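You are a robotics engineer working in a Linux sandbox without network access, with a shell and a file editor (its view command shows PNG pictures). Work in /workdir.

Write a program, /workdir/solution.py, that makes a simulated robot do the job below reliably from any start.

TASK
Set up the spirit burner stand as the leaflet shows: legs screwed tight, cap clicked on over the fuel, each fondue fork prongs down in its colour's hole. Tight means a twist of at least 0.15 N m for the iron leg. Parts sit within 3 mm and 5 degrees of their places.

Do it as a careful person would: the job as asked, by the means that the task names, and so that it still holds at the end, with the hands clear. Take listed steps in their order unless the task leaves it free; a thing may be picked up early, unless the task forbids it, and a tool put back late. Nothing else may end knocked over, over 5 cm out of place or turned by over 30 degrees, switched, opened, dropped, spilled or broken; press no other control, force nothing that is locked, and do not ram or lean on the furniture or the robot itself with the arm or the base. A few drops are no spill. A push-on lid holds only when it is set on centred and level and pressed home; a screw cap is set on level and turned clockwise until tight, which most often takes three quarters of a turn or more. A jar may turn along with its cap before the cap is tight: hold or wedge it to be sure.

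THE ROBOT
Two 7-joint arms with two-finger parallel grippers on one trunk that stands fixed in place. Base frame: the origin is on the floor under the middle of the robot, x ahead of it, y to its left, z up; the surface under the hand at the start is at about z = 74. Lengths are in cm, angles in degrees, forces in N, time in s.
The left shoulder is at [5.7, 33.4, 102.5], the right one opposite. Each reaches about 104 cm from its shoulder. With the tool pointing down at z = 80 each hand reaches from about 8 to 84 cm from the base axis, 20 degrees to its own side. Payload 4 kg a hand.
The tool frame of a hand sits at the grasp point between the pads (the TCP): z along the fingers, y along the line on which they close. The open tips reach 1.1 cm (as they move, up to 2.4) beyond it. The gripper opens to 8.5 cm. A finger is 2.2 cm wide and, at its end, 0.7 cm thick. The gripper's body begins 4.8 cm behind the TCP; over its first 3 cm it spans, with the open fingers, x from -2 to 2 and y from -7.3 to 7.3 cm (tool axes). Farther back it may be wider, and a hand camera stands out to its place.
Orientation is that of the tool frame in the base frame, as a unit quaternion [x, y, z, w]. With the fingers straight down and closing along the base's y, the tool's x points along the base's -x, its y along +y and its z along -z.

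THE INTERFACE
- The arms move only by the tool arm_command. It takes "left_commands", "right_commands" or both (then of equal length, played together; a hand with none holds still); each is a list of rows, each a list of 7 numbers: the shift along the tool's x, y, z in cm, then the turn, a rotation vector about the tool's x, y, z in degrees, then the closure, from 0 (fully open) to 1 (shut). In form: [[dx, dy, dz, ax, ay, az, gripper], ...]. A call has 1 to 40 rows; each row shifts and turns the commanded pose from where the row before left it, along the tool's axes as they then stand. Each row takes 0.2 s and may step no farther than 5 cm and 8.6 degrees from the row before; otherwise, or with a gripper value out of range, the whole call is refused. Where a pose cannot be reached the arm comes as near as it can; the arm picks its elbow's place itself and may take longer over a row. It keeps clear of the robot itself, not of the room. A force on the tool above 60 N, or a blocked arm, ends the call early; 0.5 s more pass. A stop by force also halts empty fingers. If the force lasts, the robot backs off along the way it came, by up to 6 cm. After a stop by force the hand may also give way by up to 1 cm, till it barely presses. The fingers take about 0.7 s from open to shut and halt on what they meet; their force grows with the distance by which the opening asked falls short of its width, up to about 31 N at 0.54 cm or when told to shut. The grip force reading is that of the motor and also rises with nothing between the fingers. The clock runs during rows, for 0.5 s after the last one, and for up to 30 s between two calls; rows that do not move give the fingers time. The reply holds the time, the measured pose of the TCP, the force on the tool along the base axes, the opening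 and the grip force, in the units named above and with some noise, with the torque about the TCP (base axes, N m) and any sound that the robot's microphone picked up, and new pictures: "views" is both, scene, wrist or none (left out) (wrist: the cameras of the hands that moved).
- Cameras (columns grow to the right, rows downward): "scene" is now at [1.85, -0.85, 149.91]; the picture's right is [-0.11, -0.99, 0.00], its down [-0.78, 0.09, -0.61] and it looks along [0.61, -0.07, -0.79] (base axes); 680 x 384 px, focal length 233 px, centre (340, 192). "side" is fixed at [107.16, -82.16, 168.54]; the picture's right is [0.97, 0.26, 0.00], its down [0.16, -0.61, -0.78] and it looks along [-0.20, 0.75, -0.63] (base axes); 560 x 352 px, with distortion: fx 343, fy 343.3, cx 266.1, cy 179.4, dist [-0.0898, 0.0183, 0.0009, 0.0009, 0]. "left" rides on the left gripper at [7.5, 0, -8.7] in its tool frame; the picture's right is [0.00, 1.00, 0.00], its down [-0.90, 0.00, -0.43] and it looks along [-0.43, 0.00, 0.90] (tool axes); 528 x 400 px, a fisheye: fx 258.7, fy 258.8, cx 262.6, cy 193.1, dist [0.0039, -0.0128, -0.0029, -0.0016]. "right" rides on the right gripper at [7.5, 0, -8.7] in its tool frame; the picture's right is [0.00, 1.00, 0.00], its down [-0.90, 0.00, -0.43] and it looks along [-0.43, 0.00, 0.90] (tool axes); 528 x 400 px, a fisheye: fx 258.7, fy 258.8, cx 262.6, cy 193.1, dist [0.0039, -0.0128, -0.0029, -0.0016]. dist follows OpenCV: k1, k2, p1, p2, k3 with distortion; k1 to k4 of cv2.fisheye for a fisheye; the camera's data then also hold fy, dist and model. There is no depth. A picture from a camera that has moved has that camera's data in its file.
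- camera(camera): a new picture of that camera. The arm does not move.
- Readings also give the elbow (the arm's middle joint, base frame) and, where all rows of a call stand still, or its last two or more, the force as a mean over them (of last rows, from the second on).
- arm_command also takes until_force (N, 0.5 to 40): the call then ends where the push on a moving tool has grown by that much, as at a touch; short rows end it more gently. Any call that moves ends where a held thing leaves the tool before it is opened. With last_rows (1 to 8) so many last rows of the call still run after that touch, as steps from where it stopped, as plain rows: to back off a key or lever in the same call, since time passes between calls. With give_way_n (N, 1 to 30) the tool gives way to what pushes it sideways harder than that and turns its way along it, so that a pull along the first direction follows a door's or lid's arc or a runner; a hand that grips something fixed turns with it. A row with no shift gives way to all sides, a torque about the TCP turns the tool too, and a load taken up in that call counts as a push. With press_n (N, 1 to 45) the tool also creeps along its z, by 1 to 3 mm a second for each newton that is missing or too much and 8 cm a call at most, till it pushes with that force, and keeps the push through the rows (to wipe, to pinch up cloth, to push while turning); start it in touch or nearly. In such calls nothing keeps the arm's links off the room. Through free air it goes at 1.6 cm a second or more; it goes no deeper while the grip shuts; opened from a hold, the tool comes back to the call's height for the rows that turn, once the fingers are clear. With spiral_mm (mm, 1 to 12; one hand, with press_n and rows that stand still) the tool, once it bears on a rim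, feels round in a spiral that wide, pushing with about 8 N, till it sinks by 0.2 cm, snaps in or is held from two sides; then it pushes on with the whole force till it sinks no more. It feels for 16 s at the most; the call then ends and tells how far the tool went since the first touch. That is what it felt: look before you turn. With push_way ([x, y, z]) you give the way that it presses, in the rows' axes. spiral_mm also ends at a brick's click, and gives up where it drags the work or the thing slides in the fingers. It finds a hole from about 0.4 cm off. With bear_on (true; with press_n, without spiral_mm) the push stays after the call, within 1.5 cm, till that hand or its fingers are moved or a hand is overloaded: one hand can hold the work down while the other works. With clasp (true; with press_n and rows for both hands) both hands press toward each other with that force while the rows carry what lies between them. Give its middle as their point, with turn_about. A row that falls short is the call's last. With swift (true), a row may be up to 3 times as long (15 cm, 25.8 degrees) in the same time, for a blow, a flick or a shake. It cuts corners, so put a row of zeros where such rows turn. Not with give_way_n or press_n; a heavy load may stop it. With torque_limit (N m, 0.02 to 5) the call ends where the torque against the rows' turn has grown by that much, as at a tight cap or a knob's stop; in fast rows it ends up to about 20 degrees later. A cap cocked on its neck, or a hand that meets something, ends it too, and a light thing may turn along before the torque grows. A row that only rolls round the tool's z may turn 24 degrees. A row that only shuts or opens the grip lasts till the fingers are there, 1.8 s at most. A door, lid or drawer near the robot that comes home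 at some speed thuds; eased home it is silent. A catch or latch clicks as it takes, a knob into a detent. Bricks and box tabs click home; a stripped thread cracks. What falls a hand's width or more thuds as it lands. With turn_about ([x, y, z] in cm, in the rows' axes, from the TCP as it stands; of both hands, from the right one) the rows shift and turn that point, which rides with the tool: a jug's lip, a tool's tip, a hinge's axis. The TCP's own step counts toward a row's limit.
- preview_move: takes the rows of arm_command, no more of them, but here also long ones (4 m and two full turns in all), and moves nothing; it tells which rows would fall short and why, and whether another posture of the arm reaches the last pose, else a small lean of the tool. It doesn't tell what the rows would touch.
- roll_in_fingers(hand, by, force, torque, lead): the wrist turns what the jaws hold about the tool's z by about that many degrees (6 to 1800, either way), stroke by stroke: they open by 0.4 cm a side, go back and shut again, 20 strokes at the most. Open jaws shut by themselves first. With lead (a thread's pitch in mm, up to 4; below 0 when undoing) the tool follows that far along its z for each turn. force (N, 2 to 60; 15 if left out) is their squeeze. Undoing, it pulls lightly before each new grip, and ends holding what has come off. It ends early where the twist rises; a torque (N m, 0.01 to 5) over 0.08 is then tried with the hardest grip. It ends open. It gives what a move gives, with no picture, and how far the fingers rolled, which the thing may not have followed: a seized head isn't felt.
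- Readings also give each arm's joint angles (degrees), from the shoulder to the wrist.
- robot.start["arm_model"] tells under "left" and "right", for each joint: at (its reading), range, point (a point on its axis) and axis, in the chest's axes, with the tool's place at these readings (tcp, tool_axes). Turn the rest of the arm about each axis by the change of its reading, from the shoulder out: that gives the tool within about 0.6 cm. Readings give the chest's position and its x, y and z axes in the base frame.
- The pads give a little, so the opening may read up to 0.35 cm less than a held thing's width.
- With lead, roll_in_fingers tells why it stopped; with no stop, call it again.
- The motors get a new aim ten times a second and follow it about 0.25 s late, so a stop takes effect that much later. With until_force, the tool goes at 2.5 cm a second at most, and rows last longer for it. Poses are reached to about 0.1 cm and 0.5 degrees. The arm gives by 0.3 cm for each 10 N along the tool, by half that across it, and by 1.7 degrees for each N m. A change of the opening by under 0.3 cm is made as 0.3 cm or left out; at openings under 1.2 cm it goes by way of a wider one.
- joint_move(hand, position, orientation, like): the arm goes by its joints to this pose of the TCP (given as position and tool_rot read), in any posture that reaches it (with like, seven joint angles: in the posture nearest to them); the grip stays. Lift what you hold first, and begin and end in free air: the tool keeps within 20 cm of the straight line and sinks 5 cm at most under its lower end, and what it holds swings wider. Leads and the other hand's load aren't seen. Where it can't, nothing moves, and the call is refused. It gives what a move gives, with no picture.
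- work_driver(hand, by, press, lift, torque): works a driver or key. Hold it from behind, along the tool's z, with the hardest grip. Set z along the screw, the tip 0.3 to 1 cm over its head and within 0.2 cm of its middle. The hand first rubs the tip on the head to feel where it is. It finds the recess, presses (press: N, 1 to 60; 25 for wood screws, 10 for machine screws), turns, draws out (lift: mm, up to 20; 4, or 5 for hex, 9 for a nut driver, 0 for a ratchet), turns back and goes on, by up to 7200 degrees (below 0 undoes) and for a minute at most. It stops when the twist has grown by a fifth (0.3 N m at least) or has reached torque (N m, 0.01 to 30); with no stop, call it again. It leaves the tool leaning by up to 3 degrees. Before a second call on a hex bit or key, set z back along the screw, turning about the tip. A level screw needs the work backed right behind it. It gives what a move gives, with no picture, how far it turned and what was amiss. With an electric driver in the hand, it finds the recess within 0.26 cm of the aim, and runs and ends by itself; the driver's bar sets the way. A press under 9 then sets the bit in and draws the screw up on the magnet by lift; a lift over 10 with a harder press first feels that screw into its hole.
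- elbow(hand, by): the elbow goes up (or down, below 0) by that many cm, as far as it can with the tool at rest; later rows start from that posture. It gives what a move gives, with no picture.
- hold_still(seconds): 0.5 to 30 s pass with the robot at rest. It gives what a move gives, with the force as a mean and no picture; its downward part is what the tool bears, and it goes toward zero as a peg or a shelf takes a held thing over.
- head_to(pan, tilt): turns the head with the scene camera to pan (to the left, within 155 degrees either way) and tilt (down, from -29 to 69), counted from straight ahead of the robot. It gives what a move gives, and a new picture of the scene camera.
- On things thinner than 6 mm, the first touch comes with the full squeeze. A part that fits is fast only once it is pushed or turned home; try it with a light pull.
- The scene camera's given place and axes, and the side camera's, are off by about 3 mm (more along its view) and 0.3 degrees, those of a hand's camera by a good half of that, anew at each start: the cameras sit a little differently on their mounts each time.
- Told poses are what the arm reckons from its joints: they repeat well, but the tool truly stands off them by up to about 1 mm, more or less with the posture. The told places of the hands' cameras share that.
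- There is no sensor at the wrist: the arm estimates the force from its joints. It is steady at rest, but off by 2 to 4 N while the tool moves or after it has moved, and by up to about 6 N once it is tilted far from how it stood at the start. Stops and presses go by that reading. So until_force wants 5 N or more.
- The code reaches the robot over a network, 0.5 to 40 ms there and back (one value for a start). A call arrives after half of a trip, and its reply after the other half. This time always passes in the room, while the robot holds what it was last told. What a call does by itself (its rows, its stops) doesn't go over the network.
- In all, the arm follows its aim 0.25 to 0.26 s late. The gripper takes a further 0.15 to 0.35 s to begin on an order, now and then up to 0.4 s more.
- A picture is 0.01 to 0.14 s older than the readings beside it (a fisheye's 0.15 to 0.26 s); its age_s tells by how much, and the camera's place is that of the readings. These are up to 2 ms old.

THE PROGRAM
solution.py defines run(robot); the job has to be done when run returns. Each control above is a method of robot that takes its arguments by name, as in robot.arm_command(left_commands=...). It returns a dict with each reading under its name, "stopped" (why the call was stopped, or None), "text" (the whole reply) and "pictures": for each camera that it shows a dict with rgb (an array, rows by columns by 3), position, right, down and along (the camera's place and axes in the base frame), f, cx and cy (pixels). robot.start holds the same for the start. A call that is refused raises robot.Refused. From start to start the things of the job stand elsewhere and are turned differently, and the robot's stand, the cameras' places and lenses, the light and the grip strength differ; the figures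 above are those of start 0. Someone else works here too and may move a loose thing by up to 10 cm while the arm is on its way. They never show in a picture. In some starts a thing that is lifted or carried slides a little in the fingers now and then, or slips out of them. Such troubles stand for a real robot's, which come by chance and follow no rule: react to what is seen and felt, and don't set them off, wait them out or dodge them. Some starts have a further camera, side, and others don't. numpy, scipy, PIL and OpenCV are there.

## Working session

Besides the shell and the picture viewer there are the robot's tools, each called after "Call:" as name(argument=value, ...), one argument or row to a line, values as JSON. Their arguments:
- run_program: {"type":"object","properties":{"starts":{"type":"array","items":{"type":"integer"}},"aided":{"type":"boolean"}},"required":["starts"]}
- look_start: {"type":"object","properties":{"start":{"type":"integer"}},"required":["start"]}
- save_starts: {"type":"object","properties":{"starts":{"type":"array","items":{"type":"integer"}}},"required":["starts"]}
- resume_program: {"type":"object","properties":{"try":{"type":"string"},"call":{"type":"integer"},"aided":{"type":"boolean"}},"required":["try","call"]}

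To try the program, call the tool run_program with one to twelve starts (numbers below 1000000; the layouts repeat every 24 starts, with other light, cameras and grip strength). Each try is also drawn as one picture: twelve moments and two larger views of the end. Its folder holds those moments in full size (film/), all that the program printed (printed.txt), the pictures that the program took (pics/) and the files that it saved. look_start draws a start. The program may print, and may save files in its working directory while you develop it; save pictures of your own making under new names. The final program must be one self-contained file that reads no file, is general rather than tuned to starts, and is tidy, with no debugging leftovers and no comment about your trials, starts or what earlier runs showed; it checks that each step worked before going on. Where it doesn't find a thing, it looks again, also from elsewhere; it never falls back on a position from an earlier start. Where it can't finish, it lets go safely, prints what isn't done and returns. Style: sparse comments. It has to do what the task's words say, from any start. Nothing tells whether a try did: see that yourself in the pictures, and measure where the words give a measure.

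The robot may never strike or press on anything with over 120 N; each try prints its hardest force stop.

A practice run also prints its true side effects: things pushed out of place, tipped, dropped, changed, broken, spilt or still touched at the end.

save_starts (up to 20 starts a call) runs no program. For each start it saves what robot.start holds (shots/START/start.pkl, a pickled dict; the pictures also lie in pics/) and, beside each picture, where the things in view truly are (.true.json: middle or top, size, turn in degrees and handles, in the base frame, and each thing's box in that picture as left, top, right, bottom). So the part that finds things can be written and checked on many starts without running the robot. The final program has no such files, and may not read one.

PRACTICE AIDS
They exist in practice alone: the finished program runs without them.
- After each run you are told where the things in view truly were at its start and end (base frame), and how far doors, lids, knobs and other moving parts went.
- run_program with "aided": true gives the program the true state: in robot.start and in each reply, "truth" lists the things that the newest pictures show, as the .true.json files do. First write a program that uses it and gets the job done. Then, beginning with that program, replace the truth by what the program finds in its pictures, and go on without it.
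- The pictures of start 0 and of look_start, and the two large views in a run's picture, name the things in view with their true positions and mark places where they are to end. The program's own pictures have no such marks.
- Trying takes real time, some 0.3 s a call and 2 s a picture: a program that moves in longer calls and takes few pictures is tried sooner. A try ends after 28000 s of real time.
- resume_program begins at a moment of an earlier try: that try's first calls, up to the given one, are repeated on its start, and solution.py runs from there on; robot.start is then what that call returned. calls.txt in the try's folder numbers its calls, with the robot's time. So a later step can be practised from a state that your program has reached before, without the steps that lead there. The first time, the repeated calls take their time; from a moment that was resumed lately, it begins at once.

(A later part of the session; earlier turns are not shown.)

```bash
cd /workdir && cat src/f_plan.py src/g_arm.py src/h_sight.py
```

```text
SWIVELS = (-30, -5, -55, -80, 20)
TRUNK = (Solid([-25, -17, 0], [9, 17, 165]), drum(7, 0, 109, (6, 33.3)), drum(7, 0, 109, (6, -33.3)))
PALM = np.array([(0, y, -6.8, 2.3) for y in (-1, 1)]
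                + [(x, y, -10.4, 3.3) for x in (-2.7, 1.3) for y in (-1.6, 1.6)]
                + [(x, 0, -10.4, 2.9) for x in (5.5, 8)]
                + [(x, y, -15.2, 3.5) for x in (2, 5) for y in (-2.2, 2.2)]
                + [(0, 0, -15, 5), (0, 0, -19.5, 5.2), (0, 0, -24, 5.5)])
ROUGH_HAND = np.array([(0, 0, -3, 6.5), (2, 0, -12, 9), (0, 0, -22, 7)])


def hand_spheres(opening, load=None):
    """Rows of x, y, z and radius in the tool frame: both fingers, the palm and what is held."""
    half, tip = opening / 2, finger_tip(opening)
    finger = np.array([(x, half + 0.38, tip - z, 0.38) for x in (-0.85, 0, 0.85) for z in (0.28, 1.4, 2.7)]
                      + [(0, half + 0.8, tip - 1.7, 0.7), (0, half + 0.9, tip - 3.1, 0.8),
                         (-0.8, half + 1, tip - 4.8, 1.3), (0.8, half + 1, tip - 4.8, 1.3),
                         (0, half + 2, tip - 5.2, 1.5), (0, half / 2 + 3.3, -6.3, 2.1)])
    held = np.zeros((0, 4)) if load is None else np.c_[load.in_tool @ load.part.skin, 0 * load.part.skin[:, 0]]
    return np.concatenate([finger, finger * [1, -1, 1, 1], PALM, held])


def carried(spheres, p, R):
    return p[..., None, :] + spheres[:, :3] @ np.swapaxes(R, -1, -2)


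class Load:
    def __init__(self, part, in_tool, hold):
        self.part, self.in_tool, self.hold = part, in_tool, hold


class Planner:
    """Finds postures and ways for one arm among the things and past the other arm."""

    def __init__(self, hand, chain, world):
        self.chain, self.world = chain, world
        self.side = 1 if hand == "left" else -1
        p, R = vec(34, 56 * self.side, 107), tool_axes(100 * self.side)
        self.parked = chain.inverse(p[None], R[None], -30, False)[0][0]

    def pose(self, q):
        _, _, p, R = self.chain.forward(q[None])
        return Pose(p[0], R[0])

    def links(self, q):
        """Spheres along the upper arm, forearm and hand, and the tool's pose."""
        joints, _, p, R = self.chain.forward(q)
        shoulder, elbow, wrist = (joints[:, None, j] for j in (1, 3, 5))
        upper = shoulder + (elbow - shoulder) * vec(0.3, 0.55, 0.8, 1)[:, None]
        fore = elbow + (wrist - elbow) * vec(0.25, 0.5, 0.75, 1)[:, None]
        radii = np.r_[8, 8, 8, 8.5, 7, 7, 7, 7.5, ROUGH_HAND[:, 3]]
        return np.concatenate([upper, fore, carried(ROUGH_HAND, p, R)], 1), radii, p, R

    def arm_room(self, q, others):
        points, radii, p, R = self.links(q)
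        gap = self.world.room(points[:, 2:8], radii[2:8])
        for solid in TRUNK:
            gap = np.minimum(gap, (solid.distance(HERE, points[:, 5:]) - radii[5:]).min(1))
        gap = np.minimum(gap, (points[:, :8, 2] - radii[:8]).min(1) - TABLE - 4)
        own = norm(points[:, 8:, None] - points[:, None, :2]) - radii[8:, None] - radii[:2]
        other = norm(points[:, :, None] - others[:, :3]) - radii[:, None] - others[:, 3]
        return np.min([gap, own.min((1, 2)), other.min((1, 2)) - 1], 0), p, R

    def hand_room(self, p, R, spheres, skip):
        points = carried(spheres, p, R)
        return self.world.room(points, spheres[:, 3], skip), (points[..., 2] - spheres[:, 3]).min(-1) - TABLE

    def postures(self, runs, hands, others, near, skip=()):
        """The cost and the first joint angles of the best posture that lasts through each run of poses.

        Hands gives, for each pose of a run, the hand's spheres and the room that they need.
        """
        p, R = (np.array([[getattr(pose, key) for pose in run] for run in runs]) for key in "pR")
        cost, best = np.full(len(runs), np.inf), np.zeros((len(runs), 7))
        span = norm(p + R @ self.chain.wrist_in_tool - self.chain.points[1])
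        live = np.flatnonzero(((span > 25) & (span < 72.7)).all(1))
        tight = np.zeros(len(runs))
        for i, (spheres, need) in enumerate(hands):
            gap, height = self.hand_room(p[live, i], R[live, i], spheres, skip)
            tight[live] = np.maximum(tight[live], 0.6 / (0.3 + np.maximum(gap - need, 0)))
            live = live[(gap >= need) & (height > -0.05)]
        for swivel, flip in itertools.product(SWIVELS if len(live) else (), (False, True)):
            q, exact = self.chain.inverse(p[live].reshape(-1, 3), R[live].reshape(-1, 3, 3), swivel, flip)
            q, exact = q.reshape(len(live), -1, 7), exact.reshape(len(live), -1).all(1)
            margin, bend = self.chain.margin(q).min((1, 2)), np.abs(q[..., 5]).min(1)
            good = np.flatnonzero(exact & (margin > 3) & (bend > 12) & (np.ptp(q, axis=1).max(1) < 45))
            if not len(good):
                continue
            gap = self.arm_room(q[good].reshape(-1, 7), others)[0].reshape(len(good), -1).min(1)
            price = (12 / margin[good] + 12 / bend[good] + abs(swivel + 30) / 60 + 0.4 * flip + tight[live[good]]
                     + joint_distance(q[good, 0], near) / 200 + np.where(gap > 0.5, 1 / (0.5 + np.abs(gap)), np.inf))
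            better = price < cost[live[good]]
            cost[live[good[better]]], best[live[good[better]]] = price[better], q[good[better], 0]
        return cost, best

    def route(self, start, goal, spheres, others, load, rng):
        """Joint angles to pass through, by a lazily checked roadmap; None if there is no way."""
        skip = [load.part] if load else []
        level = load and isinstance(load.part, (Round, Ring, Pot))

        def measures(q):
            arm_gap, p, R = self.arm_room(q, others)
            gap, height = self.hand_room(p, R, spheres, skip)
            lean = np.degrees(np.arccos(np.clip((R @ load.in_tool.z)[:, 2], -1, 1))) if level else 0 * gap
            return np.c_[gap, arm_gap, height, -lean], p

        at_ends, ends = measures(np.array([start, goal]))
        wanted = vec(2.0, 1.0, 3.0 if load else 9.0, min(at_ends[:, 3]) - 6)

        def free(q):
            if not len(q):
                return np.zeros(0, bool)
            found, p = measures(q)
            ramps = at_ends - 0.3 + vec(0.15, 0.1, 0.4, 0)*norm(p[:, None] - ends)[..., None] + vec(0, 0, 0, 99)
            return (found >= np.minimum(wanted, ramps.min(1))).all(1)

        nodes, verdict = np.array([start, goal]), {}
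        for count in (0, 150, 400, 800):
            if count:
                extra = self.scatter(start, goal, count, rng)
                nodes = np.r_[nodes, extra[free(extra)]]
            length = joint_distance(nodes[:, None], nodes)
            length = 12 + length + length ** 2 / 300
            for (i, j), good in verdict.items():
                length[i, j] = length[j, i] = length[i, j] if good else np.inf
            for _ in range(150):
                before = dijkstra(length, indices=1, return_predecessors=True)[1]
                if before[0] < 0:
                    break
                way = [0]
                while way[-1] != 1:
                    way.append(before[way[-1]])
                for i, j in zip(way, way[1:]):
                    if (i, j) not in verdict:
                        steps = int(joint_distance(nodes[i], nodes[j]) / 1.5) + 3
                        verdict[i, j] = free(np.linspace(nodes[i], nodes[j], steps)).all()
                    if not verdict[i, j]:
                        length[i, j] = length[j, i] = np.inf
                        break
                else:
                    return nodes[way[1:]]
        return None

    def scatter(self, start, goal, count, rng):
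        """Postures above and around the straight way between two."""
        a, b = self.pose(start), self.pose(goal)
        part = np.clip(rng.uniform(-0.3, 1.3, count), 0, 1)
        wild = (rng.random(count) < 0.6) * rng.random(count)
        p = a.p + part[:, None] * (b.p - a.p) + wild[:, None] * rng.normal(0, 14, (count, 3)) * [1, 1, 0]
        p[:, 2] = np.minimum(p[:, 2] + 34 * rng.random(count) ** 2, 120)
        R = a.R @ Rotation.from_rotvec(part[:, None] * a.twist_to(b), degrees=True).as_matrix()
        R = Rotation.from_rotvec((wild * rng.uniform(-4, 4, count))[:, None] * UP).as_matrix() @ R
        swivel = start[2] + part * (goal[2] - start[2]) + wild * rng.normal(0, 25, count)
        q, exact = self.chain.inverse(p, R, swivel, np.where(rng.random(count) < part, goal[5], start[5]) < 0)
        return q[exact & (self.chain.margin(q).min(1) > 3) & (np.abs(q[:, 5]) > 8) & (np.abs(p[:, 1]) < 64)]


def joint_distance(a, b):
    return norm((a - b) * [1, 1, 0.6, 0.8, 0.5, 0.6, 0.35])


class Slipped(Failed):
    pass


class Moved(Failed):
    pass


class Link:
    """The robot, with its newest readings."""

    def __init__(self, robot):
        self.robot, self.readings = robot, dict(robot.start)

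    def call(self, control, **arguments):
        try:
            reply = getattr(self.robot, control)(**arguments)
        except self.robot.Refused as refusal:
            raise Failed(f"{control} was refused: {refusal}") from None
        self.readings.update(reply)
        return reply


GRIPPER_EDGES = np.concatenate([
    segment(np.multiply(a, mirror), np.multiply(b, mirror), np.multiply(out, mirror), DARK, norm(np.subtract(a, b)) / 5.5)
    for mirror in ((1, 1, 1), (1, -1, 1))
    for a, b, out in (((0.7, -4.26, 1.04), (-0.4, -4.26, 1.04), Y), ((-1.01, -4.26, 0.16), (-1.02, -4.26, -2.05), Y),
                      ((0.86, -5.48, -0.26), (0.78, -5.54, -1.92), -Y), ((1.27, -7.28, -4.52), (1.23, -7.09, -6.33), -Y),
                      ((1.93, -2.75, -5.18), (1.97, -2.27, -5.74), Y), ((1.92, -3.51, -6.04), (1.9, -2.88, -6.79), -Y),
                      ((-1.08, -6.04, -5.06), (-1.1, -5.87, -6.39), Y), ((1.36, -1.31, -5.07), (1.36, -0.79, -5.07), UP),
                      ((1.35, -0.53, -5.12), (1.39, -0.13, -5.25), UP))])


class Arm:
    def __init__(self, hand, link, world):
        start = link.readings
        chest = Pose(start["chest position"], np.array(start["chest axes"]).T)
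        self.hand, self.link, self.world = hand, link, world
        self.planner = Planner(hand, Kinematics(start["arm_model"][hand], chest), world)
        self.other, self.load = None, None
        self.closure = 1 - min(self.opening / 8.5, 1)
        self.mount, self.own_views = MOUNT, []
        self.rng = np.random.default_rng(1)

    def read(self, name):
        return np.array(self.link.readings[f"{self.hand}_{name}"], float)

    @property
    def pose(self):
        return Pose(self.read("position"), Rotation.from_quat(self.read("tool_rot")).as_matrix())

    @property
    def joints(self):
        return self.read("joint angles")

    @property
    def opening(self):
        return float(self.read("opening"))

    @property
    def is_parked(self):
        return joint_distance(self.joints, self.planner.parked) < 15

    def spheres(self, joints=None):
        points, radii, _, _ = self.planner.links((self.joints if joints is None else joints)[None])
        return np.c_[points[0], radii]

    def call(self, control, **arguments):
        reply = self.link.call(control, **arguments)
        if self.load:
            part = self.load.part
            if self.opening < 0.6 * self.load.hold.width - 0.1:
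                self.load, part.sure = None, False
                raise Slipped(f"the {part.name} slipped out of the fingers")
            part.pose = self.pose @ self.load.in_tool
        return reply

    def rows(self, rows, **options):
        rows = [[*map(float, row), float(self.closure)] for row in rows]
        for first in range(0, len(rows), 40):
            reply = self.call("arm_command", **{f"{self.hand}_commands": rows[first:first + 40]}, **options)
            if reply["stopped"]:
                break
        return reply

    def line(self, goal, step=2.0, **options):
        """Moves straight; tells whether it was stopped on the way."""
        start = self.pose
        twist, shift = start.twist_to(goal), goal.p - start.p
        count = int(max(norm(shift) / step, norm(twist) / 6)) + 1
        rows = [[*start.toward(goal, i / count).R.T @ shift / count, *twist / count] for i in range(count)]
        return bool(self.rows(rows, **options)["stopped"])

    def settle(self, goal):
        for _ in range(4):
            if norm(goal.p - self.pose.p) < 0.025 and norm(self.pose.twist_to(goal)) < 0.15:
                break
            self.line(goal)

    def grip(self, opening):
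        self.closure = float(np.clip(1 - opening / 8.5, 0, 1))
        self.rows(np.zeros((2, 6)))

    def release(self, opening):
        self.load = None
        self.grip(opening)

    def travel(self, goal):
        """Goes to these joint angles by a free way."""
        for attempt in range(3):
            if joint_distance(self.joints, goal) < 0.3:
                return
            spheres = hand_spheres(self.opening, self.load)
            way = self.planner.route(self.joints, goal, spheres, self.other.spheres(), self.load, self.rng)
            if way is None:
                raise Failed(f"the {self.hand} arm finds no free way")
            try:
                for corner in way:
                    pieces = int(joint_distance(self.joints, corner) / 70) + 1
                    for q in np.linspace(self.joints, corner, pieces + 1)[1:]:
                        self.swing(q)
                return
            except Failed as trouble:
                if isinstance(trouble, Slipped) or attempt == 2:
                    raise

    def swing(self, q):
        pose = self.planner.pose(q)
        reply = self.call("joint_move", hand=self.hand, position=pose.p.tolist(), like=q.tolist(),
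                          orientation=Rotation.from_matrix(pose.R).as_quat().tolist())
        if reply["stopped"]:
            raise Failed(f"the {self.hand} arm was stopped: {reply['stopped']}")

    def park(self):
        if not self.is_parked:
            self.travel(self.planner.parked)

    def look(self):
        self.call("hold_still", seconds=0.5)
        picture = self.call("camera", camera=self.hand)["pictures"][self.hand]
        if self.opening > 8.45 and len(self.own_views) < 8:
            self.calibrate(picture)
        return View(picture, self.mount, self.opening)

    def calibrate(self, picture):
        """Finds how the camera sits on the hand from the open gripper's outline."""
        view = View(picture)
        view.pose = MOUNT
        self.own_views.append(view)
        slack = [0.25, 0.25, 0.3, 0.2, 0.2, 0.2]
        fit = Fit(self.own_views, lambda eye: GRIPPER_EDGES, HERE, slack, (18, 10, 5, 3, 2), HERE)
        if fit.score > 0.5:
            self.mount = fit.pose.inverse() @ MOUNT


BALL = unit(box_edges([-1, -1, -1], [1, 1, 1], 3))
WIDE, NARROW = (20, 12, 7, 4, 2.5), (6, 3.5, 2.5, 2)


class Sight:
    """Keeps the world's poses in line with the pictures."""

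    def __init__(self, world, arms=()):
        self.world, self.arms = world, arms

    def painted(self, view, skip=()):
        """The view's paints, with the arms and the things not skipped blanked out."""
        view = copy.copy(view)
        view.free = view.free.copy()
        for arm in self.arms:
            if view.tool is None or norm(arm.pose.p - view.tool.p) > 5:
                for *centre, radius in arm.spheres():
                    if (centre - view.pose.p) @ view.pose.z > radius + 3:
                        view.hide(centre + radius * BALL, 1)
        for thing in self.world.known(skip):
            self.blank(view, thing)
        points = lattice(np.arange(28, 92, 1.5), np.arange(-57, 58, 1.5), [TABLE])
        points = points[self.world.room(points[:, None], 0.0, [self.world.leaflet]) > 1]
        pixels = view.project(points)
        near = view.sees(pixels) & (norm(points - view.pose.p) < 1.6 * (view.pose.p[2] - TABLE))
        colours = view.sample(view.rgb, pixels)[near]
        return Painted(view, np.median(colours if len(colours) > 20 else view.rgb[view.free > 0], 0))

    def blank(self, view, thing):
        solids = {self.world.board: [Board.block], self.world.rest: []}.get(thing, thing.solids)
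        if thing is self.world.leaflet:
            solids = [Leaflet.sheet, Solid([-19.5, -21, 0], [0, 21, 0.3])]
        for solid in solids:
            points = thing.pose @ solid.skin()
            points = points[unit(points - view.pose.p) @ view.pose.z > 0.25]
            if len(points) > 2:
                view.hide(points, 0)

    def matches(self, thing, painted, low, high, count, least):
        found = [match for look in thing.looks for match in painted.search(look, low, high, count)]
        poses = [self.raised(thing, pose, painted.view.pose.p)
                 for score, pose in sorted(found, key=lambda match: -match[0]) if score > least]
        twins = [other for other in self.world.known([thing]) if type(other) is type(thing) is Leg]
        return [thing.turned_right(pose, painted.view) for pose in poses if not any(leg.is_at(pose) for leg in twins)]

    def raised(self, thing, pose, eye):
        """A pose found as if on the table, moved along the line of sight if it lies on something."""
        point = pose @ thing.pivot
        for base in (self.world.board, self.world.rest):
            if base.pose is not None and isinstance(thing, Part):
                height = 2 * base.solids[0].half[2]
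                shift = (eye - point) * height / (eye[2] - point[2])
                if base.solids[0].distance(base.pose, at_height(point + shift, TABLE + 1)) < 0:
                    return pose + shift
        return pose

    def find_table(self, view):
        """Bounds the table top by the stretch in which most is wood, along x and along y."""
        world, painted = self.world, self.painted(view)
        xs, ys = (np.arange(world.low[i], world.high[i]) for i in (0, 1))
        wood = view.sample(painted.map("wood"), view.project(lattice(xs, ys, [TABLE]))).reshape(len(ys), len(xs))
        for i, places, share in ((0, xs, wood[np.abs(ys) < 45].mean(0)), (1, ys, wood[:, np.abs(xs - 60) < 30].mean(1))):
            total = np.cumsum(share - 0.3)
            last = np.argmax(total - np.minimum.accumulate(total))
            world.low[i], world.high[i] = places[np.argmin(total[:last + 1])], places[last]

    def survey(self, view, wanted=None, least=0.55):
        """Looks for the loose things in a wide view; those that are not where they were become unsure."""
        world = self.world
        order = [world.leaflet, world.board, world.pot, world.ring, world.rest, *world.forks,
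                 world.cup, world.tin, world.cap, *world.legs]
        loose = [thing for thing in order if thing.home is None and thing in (wanted or order)]
        painted = self.painted(view, loose)
        for thing in sorted(loose, key=lambda thing: not thing.sure):
            if thing.pose is not None and self.still_shows(thing, painted):
                self.blank(painted.view, thing)
                continue
            high = np.minimum(world.high - 2, [thing.farthest, 90])
            poses = [pose for pose in self.matches(thing, painted, world.low + 2, high, 4, least)
                     if not any(thing.alike(pose, other) for other in thing.refuted)]
            if thing.sure:
                thing.sure, thing.hints = False, poses[:2]
            elif poses:
                world.put(thing, poses[0])
                self.blank(painted.view, thing)

    def still_shows(self, thing, painted):
        look = thing.look_for(thing.pose)
        point = thing.pose @ look.stance.inverse() @ look.pivot
        point = painted.view.on_level(painted.view.project(point), look.pivot[2])
        return any(thing.is_at(pose) for pose in self.matches(thing, painted, point[:2] - 2, point[:2] + 2, 1, 0.42))

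    def fit(self, thing, views, pose, slack, reaches, frame=None, skip=()):
        return Fit(views, thing.outline, pose, slack, reaches, frame or Pose(pose @ thing.pivot),
                   lambda points, eye: self.world.in_sight(points, eye, [thing, *skip]))

    def locate(self, thing, view, reach=13):
        """Finds a thing near its known place in a hand's view; tells whether it did."""
        def tried(pose, reaches):
            for _ in range(2):
                fit = self.fit(thing, [view], pose, thing.slack, reaches)
                pose, reaches = fit.pose, NARROW
                if isinstance(thing, Ring) and not (thing.sure and thing.is_at(pose)):
                    pose = thing.turned_right(pose, view)
            return fit

        best = tried(thing.pose, NARROW if thing.sure else WIDE)
        if best.score < 0.7 and reach:
            middle = (thing.pose @ thing.pivot)[:2]
            for pose in self.matches(thing, self.painted(view, [thing]), middle - reach, middle + reach, 1, 0.3)[:3]:
                best = max(best, tried(pose, WIDE), key=lambda fit: fit.score)
        for shift in 1.2 * heading(np.arange(0, 360, 60)) if best.score < 0.5 and not thing.sure else ():
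            best = max(best, tried(thing.pose + shift, WIDE[1:]), key=lambda fit: fit.score)
        self.last = best
        if best.score < 0.5:
            return False
        self.world.put(thing, best.pose)
        thing.sure = True
        return True
```

```bash
cd /workdir && cat src/i_choice.py src/j_finder.py src/k_handler.py
```

```text
HOVER, LIFT = 8.0, 4.0
HANDY = vec(54, 0, TABLE)


def distinct(poses):
    """The different poses, and which of them each given one is."""
    keys = np.round([np.r_[pose.p * 5, pose.R.ravel() * 20] + 0.317 for pose in poses])
    _, first, which = np.unique(keys, axis=0, return_index=True, return_inverse=True)
    return [poses[i] for i in first], which.ravel()


def aimed_at(point, distance, yaw, tilt):
    """The tool pose whose camera sees the point from that far."""
    R = tool_axes(yaw, tilt)
    return Pose(point - R @ (MOUNT @ (distance * unit([0, -0.1, 1]))), R)


class Transfer:
    """An arm, its hold and grip on the part, the goal, and the postures above both ends."""

    def __init__(self, cost, arm, hold, grip, goal, above_part, above_goal):
        self.cost, self.arm, self.hold, self.grip, self.goal = cost, arm, hold, grip, goal
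        self.above_part, self.above_goal = above_part, above_goal


class Goal:
    """Poses for a part, the height from which it is lowered there, and whether the hand twirls it."""

    def __init__(self, poses, rise=LIFT, twirl=False, costs=0.0):
        self.poses, self.rise, self.twirl, self.costs = poses, rise, twirl, np.reshape(costs, (-1, 1))


class Chooser:
    """Chooses arms, grips, viewpoints and free spots."""

    def __init__(self, world, arms):
        self.world, self.arms = world, arms

    def rate(self, arm, poses, grips, run, hands, skip, near):
        tools, which = distinct([pose @ grip for pose in poses for grip in grips])
        others = arm.other.spheres(arm.other.planner.parked)
        cost, joints = arm.planner.postures([run(tool) for tool in tools], hands, others, near, skip)
        return cost[which].reshape(len(poses), -1), joints[which].reshape(len(poses), -1, 7)

    def skipped(self, part):
        return [part, self.world.rest] if isinstance(part, Fork) else [part]

    def picks(self, arm, part, poses, hold):
        """The cost of taking the part from each pose by each grip, and the posture above it."""
        jaws = hand_spheres(hold.gape)
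        cost, joints = self.rate(arm, poses, hold.grips, lambda tool: [tool.back(HOVER), tool.back(3), tool, tool + LIFT * UP],
                                 [(jaws, 0.8), *[(jaws, 0.2)] * 3], self.skipped(part), arm.joints)
        return cost + hold.costs, joints

    def puts(self, arm, part, goal, hold, grips, near):
        """The cost of setting the part down in each pose by each grip, and the posture above it."""
        jaws = low = hand_spheres(min(hold.width + part.play, hold.gape))
        if goal.twirl:
            low = np.concatenate([np.c_[jaws[:, :3] @ turn(UP, a), jaws[:, 3]] for a in range(0, 360, 30)])
        cost, joints = self.rate(arm, goal.poses, grips, lambda tool: [tool + goal.rise * UP, tool, tool.back(HOVER - 2)],
                                 [(jaws, 0.6), (low, 0.15), (jaws, 0.3)], [part], near)
        return cost + goal.costs, joints

    def transfer(self, part, goal, fine):
        """The best way to take the part to the goal, or None."""
        best = None
        for arm, hold in itertools.product(self.arms, part.holds(part.pose, fine)):
            (first,), (starts,) = self.picks(arm, part, [part.pose], hold)
            first = first + 0.7 * (not arm.other.is_parked) + part.shun.count(arm)
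            good = [i for i in np.argsort(first)[:max(24, 1500 // len(goal.poses))] if np.isfinite(first[i])]
            if not good:
                continue
            second, ends = self.puts(arm, part, goal, hold, [hold.grips[i] for i in good], starts[good[0]])
            total = first[good] + second + joint_distance(starts[good], ends) / 120
            i, j = np.unravel_index(np.argmin(total), total.shape)
            if total[i, j] < (best.cost if best else np.inf):
                best = Transfer(total[i, j], arm, hold, hold.grips[good[j]], goal.poses[i], starts[good[j]], ends[i, j])
        return best

    def onward(self, part, poses, goal):
        """The cost of going on from each pose to the goal; with no goal, that of a fine hold alone."""
        level = [lying(pose.p, bearing(pose.z)) if pose.z[2] < 0.7 else pose for pose in poses]
        (hold,), totals = part.holds(level[0], True), []
        for arm in self.arms:
            ends = self.puts(arm, part, goal, hold, hold.grips, arm.planner.parked)[0].min(0) if goal else 0
            totals.append((self.picks(arm, part, level, hold)[0] + ends).min(1))
        return np.min(totals, 0)

    def spots(self, part, stances, keep_out=None):
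        """Sets of free poses on the table, the handiest first."""
        world = self.world
        spots = lattice(np.arange(34, 78, 3.0), np.arange(-45, 46, 3.0), [TABLE])
        spots = spots[world.room(spots[:, None] + UP, 0.0, [part]) >= 4]
        rank = norm((spots - HANDY) * [1.5, 1, 1]) + 0.5 * norm(spots - part.centre)
        while len(spots) and np.isfinite(rank.min()):
            spot = spots[np.argmin(rank)]
            rank[np.argmin(rank)] = np.inf
            poses = stances(spot)
            points = np.array([pose @ part.skin for pose in poses])
            free = world.room(points, 0.0, [part]) > 2.5
            free &= ((points[..., :2] > world.low + 3) & (points[..., :2] < world.high - 6)).all((1, 2))
            if keep_out is not None:
                free &= keep_out(points) > 2.5
            if free.any():
                rank[norm(spots - spot) < 5] = np.inf
                yield [pose for pose, good in zip(poses, free) if good]

    def staging(self, part, stances, fine, goal=None, keep_out=None):
        """The best way to take the part to a free spot from which the goal is in reach, or None."""
        if not any(np.isfinite(self.picks(arm, part, [part.pose], hold)[0]).any()
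                   for arm in self.arms for hold in part.holds(part.pose, fine)):
            return None
        found = []
        for poses in itertools.islice(self.spots(part, stances, keep_out), 30):
            costs = self.onward(part, poses, goal)
            good = np.flatnonzero(np.isfinite(costs))
            plan = self.transfer(part, Goal([poses[i] for i in good], costs=costs[good]), fine) if len(good) else None
            found += [plan] if plan else []
            if len(found) == 3:
                break
        return min(found, key=lambda plan: plan.cost, default=None)

    def viewpoint(self, thing, used):
        """An arm and a posture for a close look at the thing, away from the eyes used before."""
        point = thing.pose @ thing.pivot
        tools = [aimed_at(point, 19 + 0.6 * thing.radius, yaw, tilt) for yaw in range(0, 360, 30) for tilt in (-25, -5, 15, 35)]
        eyes = np.array([tool @ MOUNT.p for tool in tools])
        skin = thing.pose @ thing.skin[::max(1, len(thing.skin) // 30)] + 0.3 * UP
        costs = np.array([abs(between(eye - point, UP) - thing.slant) / 20
                          + 5 * (1 - self.world.in_sight(skin, eye, [thing, self.world.rest]).mean())
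                          + sum(4 * np.exp(-norm(eye - other) / 8) for other in used) for eye in eyes])
        return self.best_posture(tools, costs)

    def best_posture(self, tools, costs):
        options = []
        for arm in self.arms:
            (cost,), (joints,) = self.rate(arm, [HERE], tools, lambda tool: [tool], [(hand_spheres(8.5), 2.5)], (), arm.joints)
            cost = cost + costs + 0.7 * (not arm.other.is_parked)
            options.append((cost.min(), arm, joints[np.argmin(cost)]))
        cost, arm, joints = min(options, key=lambda option: option[0])
        return (arm, joints) if np.isfinite(cost) else (None, None)


class Finder:
    """Moves the head and the hands so as to see things."""

    def __init__(self, link, world, arms, sight, chooser):
        self.link, self.world, self.arms, self.sight, self.chooser = link, world, arms, sight, chooser

    def head_view(self, pan=0, tilt=52):
        for arm in self.arms:
            arm.park()
        self.link.call("head_to", pan=pan, tilt=tilt)
        return View(self.link.call("camera", camera="scene")["pictures"]["scene"])

    def view_from(self, arm, joints):
        arm.other.park()
        if arm.opening < 8.45:
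            arm.grip(8.5)
        arm.travel(joints)
        return arm.look()

    def inspect(self, thing, looks=2, reach=13):
        """Looks at the thing's place from close by; tells whether it is there."""
        used = []
        for _ in range(looks):
            arm, joints = self.chooser.viewpoint(thing, used)
            if arm is None:
                break
            view = self.view_from(arm, joints)
            used.append(view.pose.p)
            if self.sight.locate(thing, view, reach):
                return True
        return False

    def wide_views(self):
        """Views of the table, first by the head and then by the hands."""
        for pan, tilt in ((0, 52), (25, 48), (-25, 48)):
            yield self.head_view(pan, tilt)
        for x, y in ((50, 42), (78, 38), (78, 0), (52, 0), (50, -42), (78, -38)):
            tools = [aimed_at(vec(x, y, TABLE), 42, yaw, tilt) for yaw in range(0, 360, 30) for tilt in (-25, -5, 15)]
            arm, joints = self.chooser.best_posture(tools, [between(tool.R @ MOUNT.z, -UP) / 15 for tool in tools])
            if arm is not None:
                yield self.view_from(arm, joints)

    def confirm(self, thing):
        """Checks the thing's supposed places one after the other."""
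        guesses = ([thing.pose] if thing.pose is not None else []) + thing.hints
        thing.hints = []
        for guess in guesses:
            self.world.put(thing, guess)
            if self.inspect(thing):
                return True
            thing.refuted.append(guess)
        thing.pose = None
        return False

    def find(self, thing):
        if thing.sure or self.confirm(thing):
            return
        for least in (0.55, 0.4):
            thing.refuted = []
            for view in self.wide_views():
                self.sight.survey(view, [thing], least)
                if self.confirm(thing):
                    return
        raise Failed(f"the {thing.name} is nowhere to be seen")

    def refresh(self):
        """Looks over the table, and closely at whatever is not where it was."""
        self.sight.survey(self.head_view())
        unsure = [thing for thing in self.world.known() if not thing.sure and thing.outline]
        for thing in sorted(unsure, key=lambda thing: thing.centre[1]):
            self.confirm(thing)


class Handler:
    """Picks parts up, carries them and sets them down."""

    def __init__(self, world, sight, chooser):
        self.world, self.sight, self.chooser = world, sight, chooser

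    def reach_for(self, part, plan):
        """Brings the open fingers around the part, looking on the way."""
        arm = plan.arm
        arm.other.park()
        arm.grip(plan.hold.gape)
        arm.travel(plan.above_part)
        planned, jaws = part.pose @ plan.grip, hand_spheres(plan.hold.gape)
        for distance in (3.5, 0.0, None):
            if not self.sight.locate(part, arm.look()) and distance is not None:
                part.sure = False
                raise Moved(f"the {part.name} is not where it was")
            tool = part.pose @ plan.grip
            room = arm.planner.hand_room(tool.p[None], tool.R[None], jaws, self.chooser.skipped(part))[0][0]
            if norm(tool.p - planned.p) > 0.4 + 0.4 * (distance or 0) or norm(tool.twist_to(planned)) > 8 or room < 0:
                raise Moved(f"the {part.name} has moved")
            planned = tool
            if distance is not None and arm.line(tool.back(distance), 0.8, until_force=9):
                part.sure = False
                raise Failed(f"the fingers met something at the {part.name}")
        arm.settle(planned)

    def grasp(self, part, plan):
        arm = plan.arm
        self.reach_for(part, plan)
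        arm.grip(0)
        if abs(arm.opening - plan.hold.width) > 0.4 or arm.opening < 0.25:
            part.sure = False
            raise Failed(f"the fingers missed the {part.name}")
        arm.load = Load(part, plan.grip.inverse(), plan.hold)

    def pick(self, part, plan):
        self.grasp(part, plan)
        plan.arm.line(plan.arm.pose + LIFT * UP, 1.0)
        self.check_load(plan.arm, plan.arm.look())

    def check_load(self, arm, view):
        """Measures how the part lies in the fingers."""
        load = arm.load
        part, pads = load.part, view.tool.back(0.8 - finger_tip(arm.opening))
        before = view.tool @ load.in_tool
        fit = self.sight.fit(part, [view], before, part.sliding, WIDE, pads)
        if norm(fit.pose.p - before.p) < 0.25 and between(fit.pose.z, before.z) < 2 or fit.score < 0.5:
            steady = self.sight.fit(part, [view], before, part.steady, NARROW, pads)
            fit = steady if steady.score > fit.score - 0.1 else fit
        if fit.score > 0.4:
            load.in_tool = view.tool.inverse() @ fit.pose
            part.pose = arm.pose @ load.in_tool
        return fit.score > 0.4

    def bring_to(self, arm, pose):
        """Moves the held part straight to this pose, stopping at a touch."""
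        return arm.line(pose @ arm.load.in_tool.inverse(), 1.0, until_force=9)

    def lower(self, arm, pose, entry):
        """Lowers the held part till it bears on something; returns how far above the pose that is."""
        tool = pose @ arm.load.in_tool.inverse()
        if not self.bring_to(arm, pose + (entry + 0.4) * UP):
            arm.settle(tool + (entry + 0.4) * UP)
            arm.line(tool + -0.45 * UP, 0.14, until_force=6)
        return arm.load.part.pose.p[2] - pose.p[2]

    def let_go(self, arm):
        load = arm.load
        arm.release(min(load.hold.width + load.part.play, load.hold.gape))
        arm.line(arm.pose.back(HOVER - 2), 1.5)

    def move(self, part, plan):
        """Takes the part to a place on the table."""
        arm = plan.arm
        self.pick(part, plan)
        arm.travel(plan.above_goal)
        self.check_load(arm, arm.look())
        height = self.lower(arm, plan.goal, 0.2)
        if height > 0.6:
            raise Failed(f"the {part.name} met something on the way down")
        self.let_go(arm)
        part.pose = plan.goal
        part.sure = self.sight.locate(part, arm.look())
```

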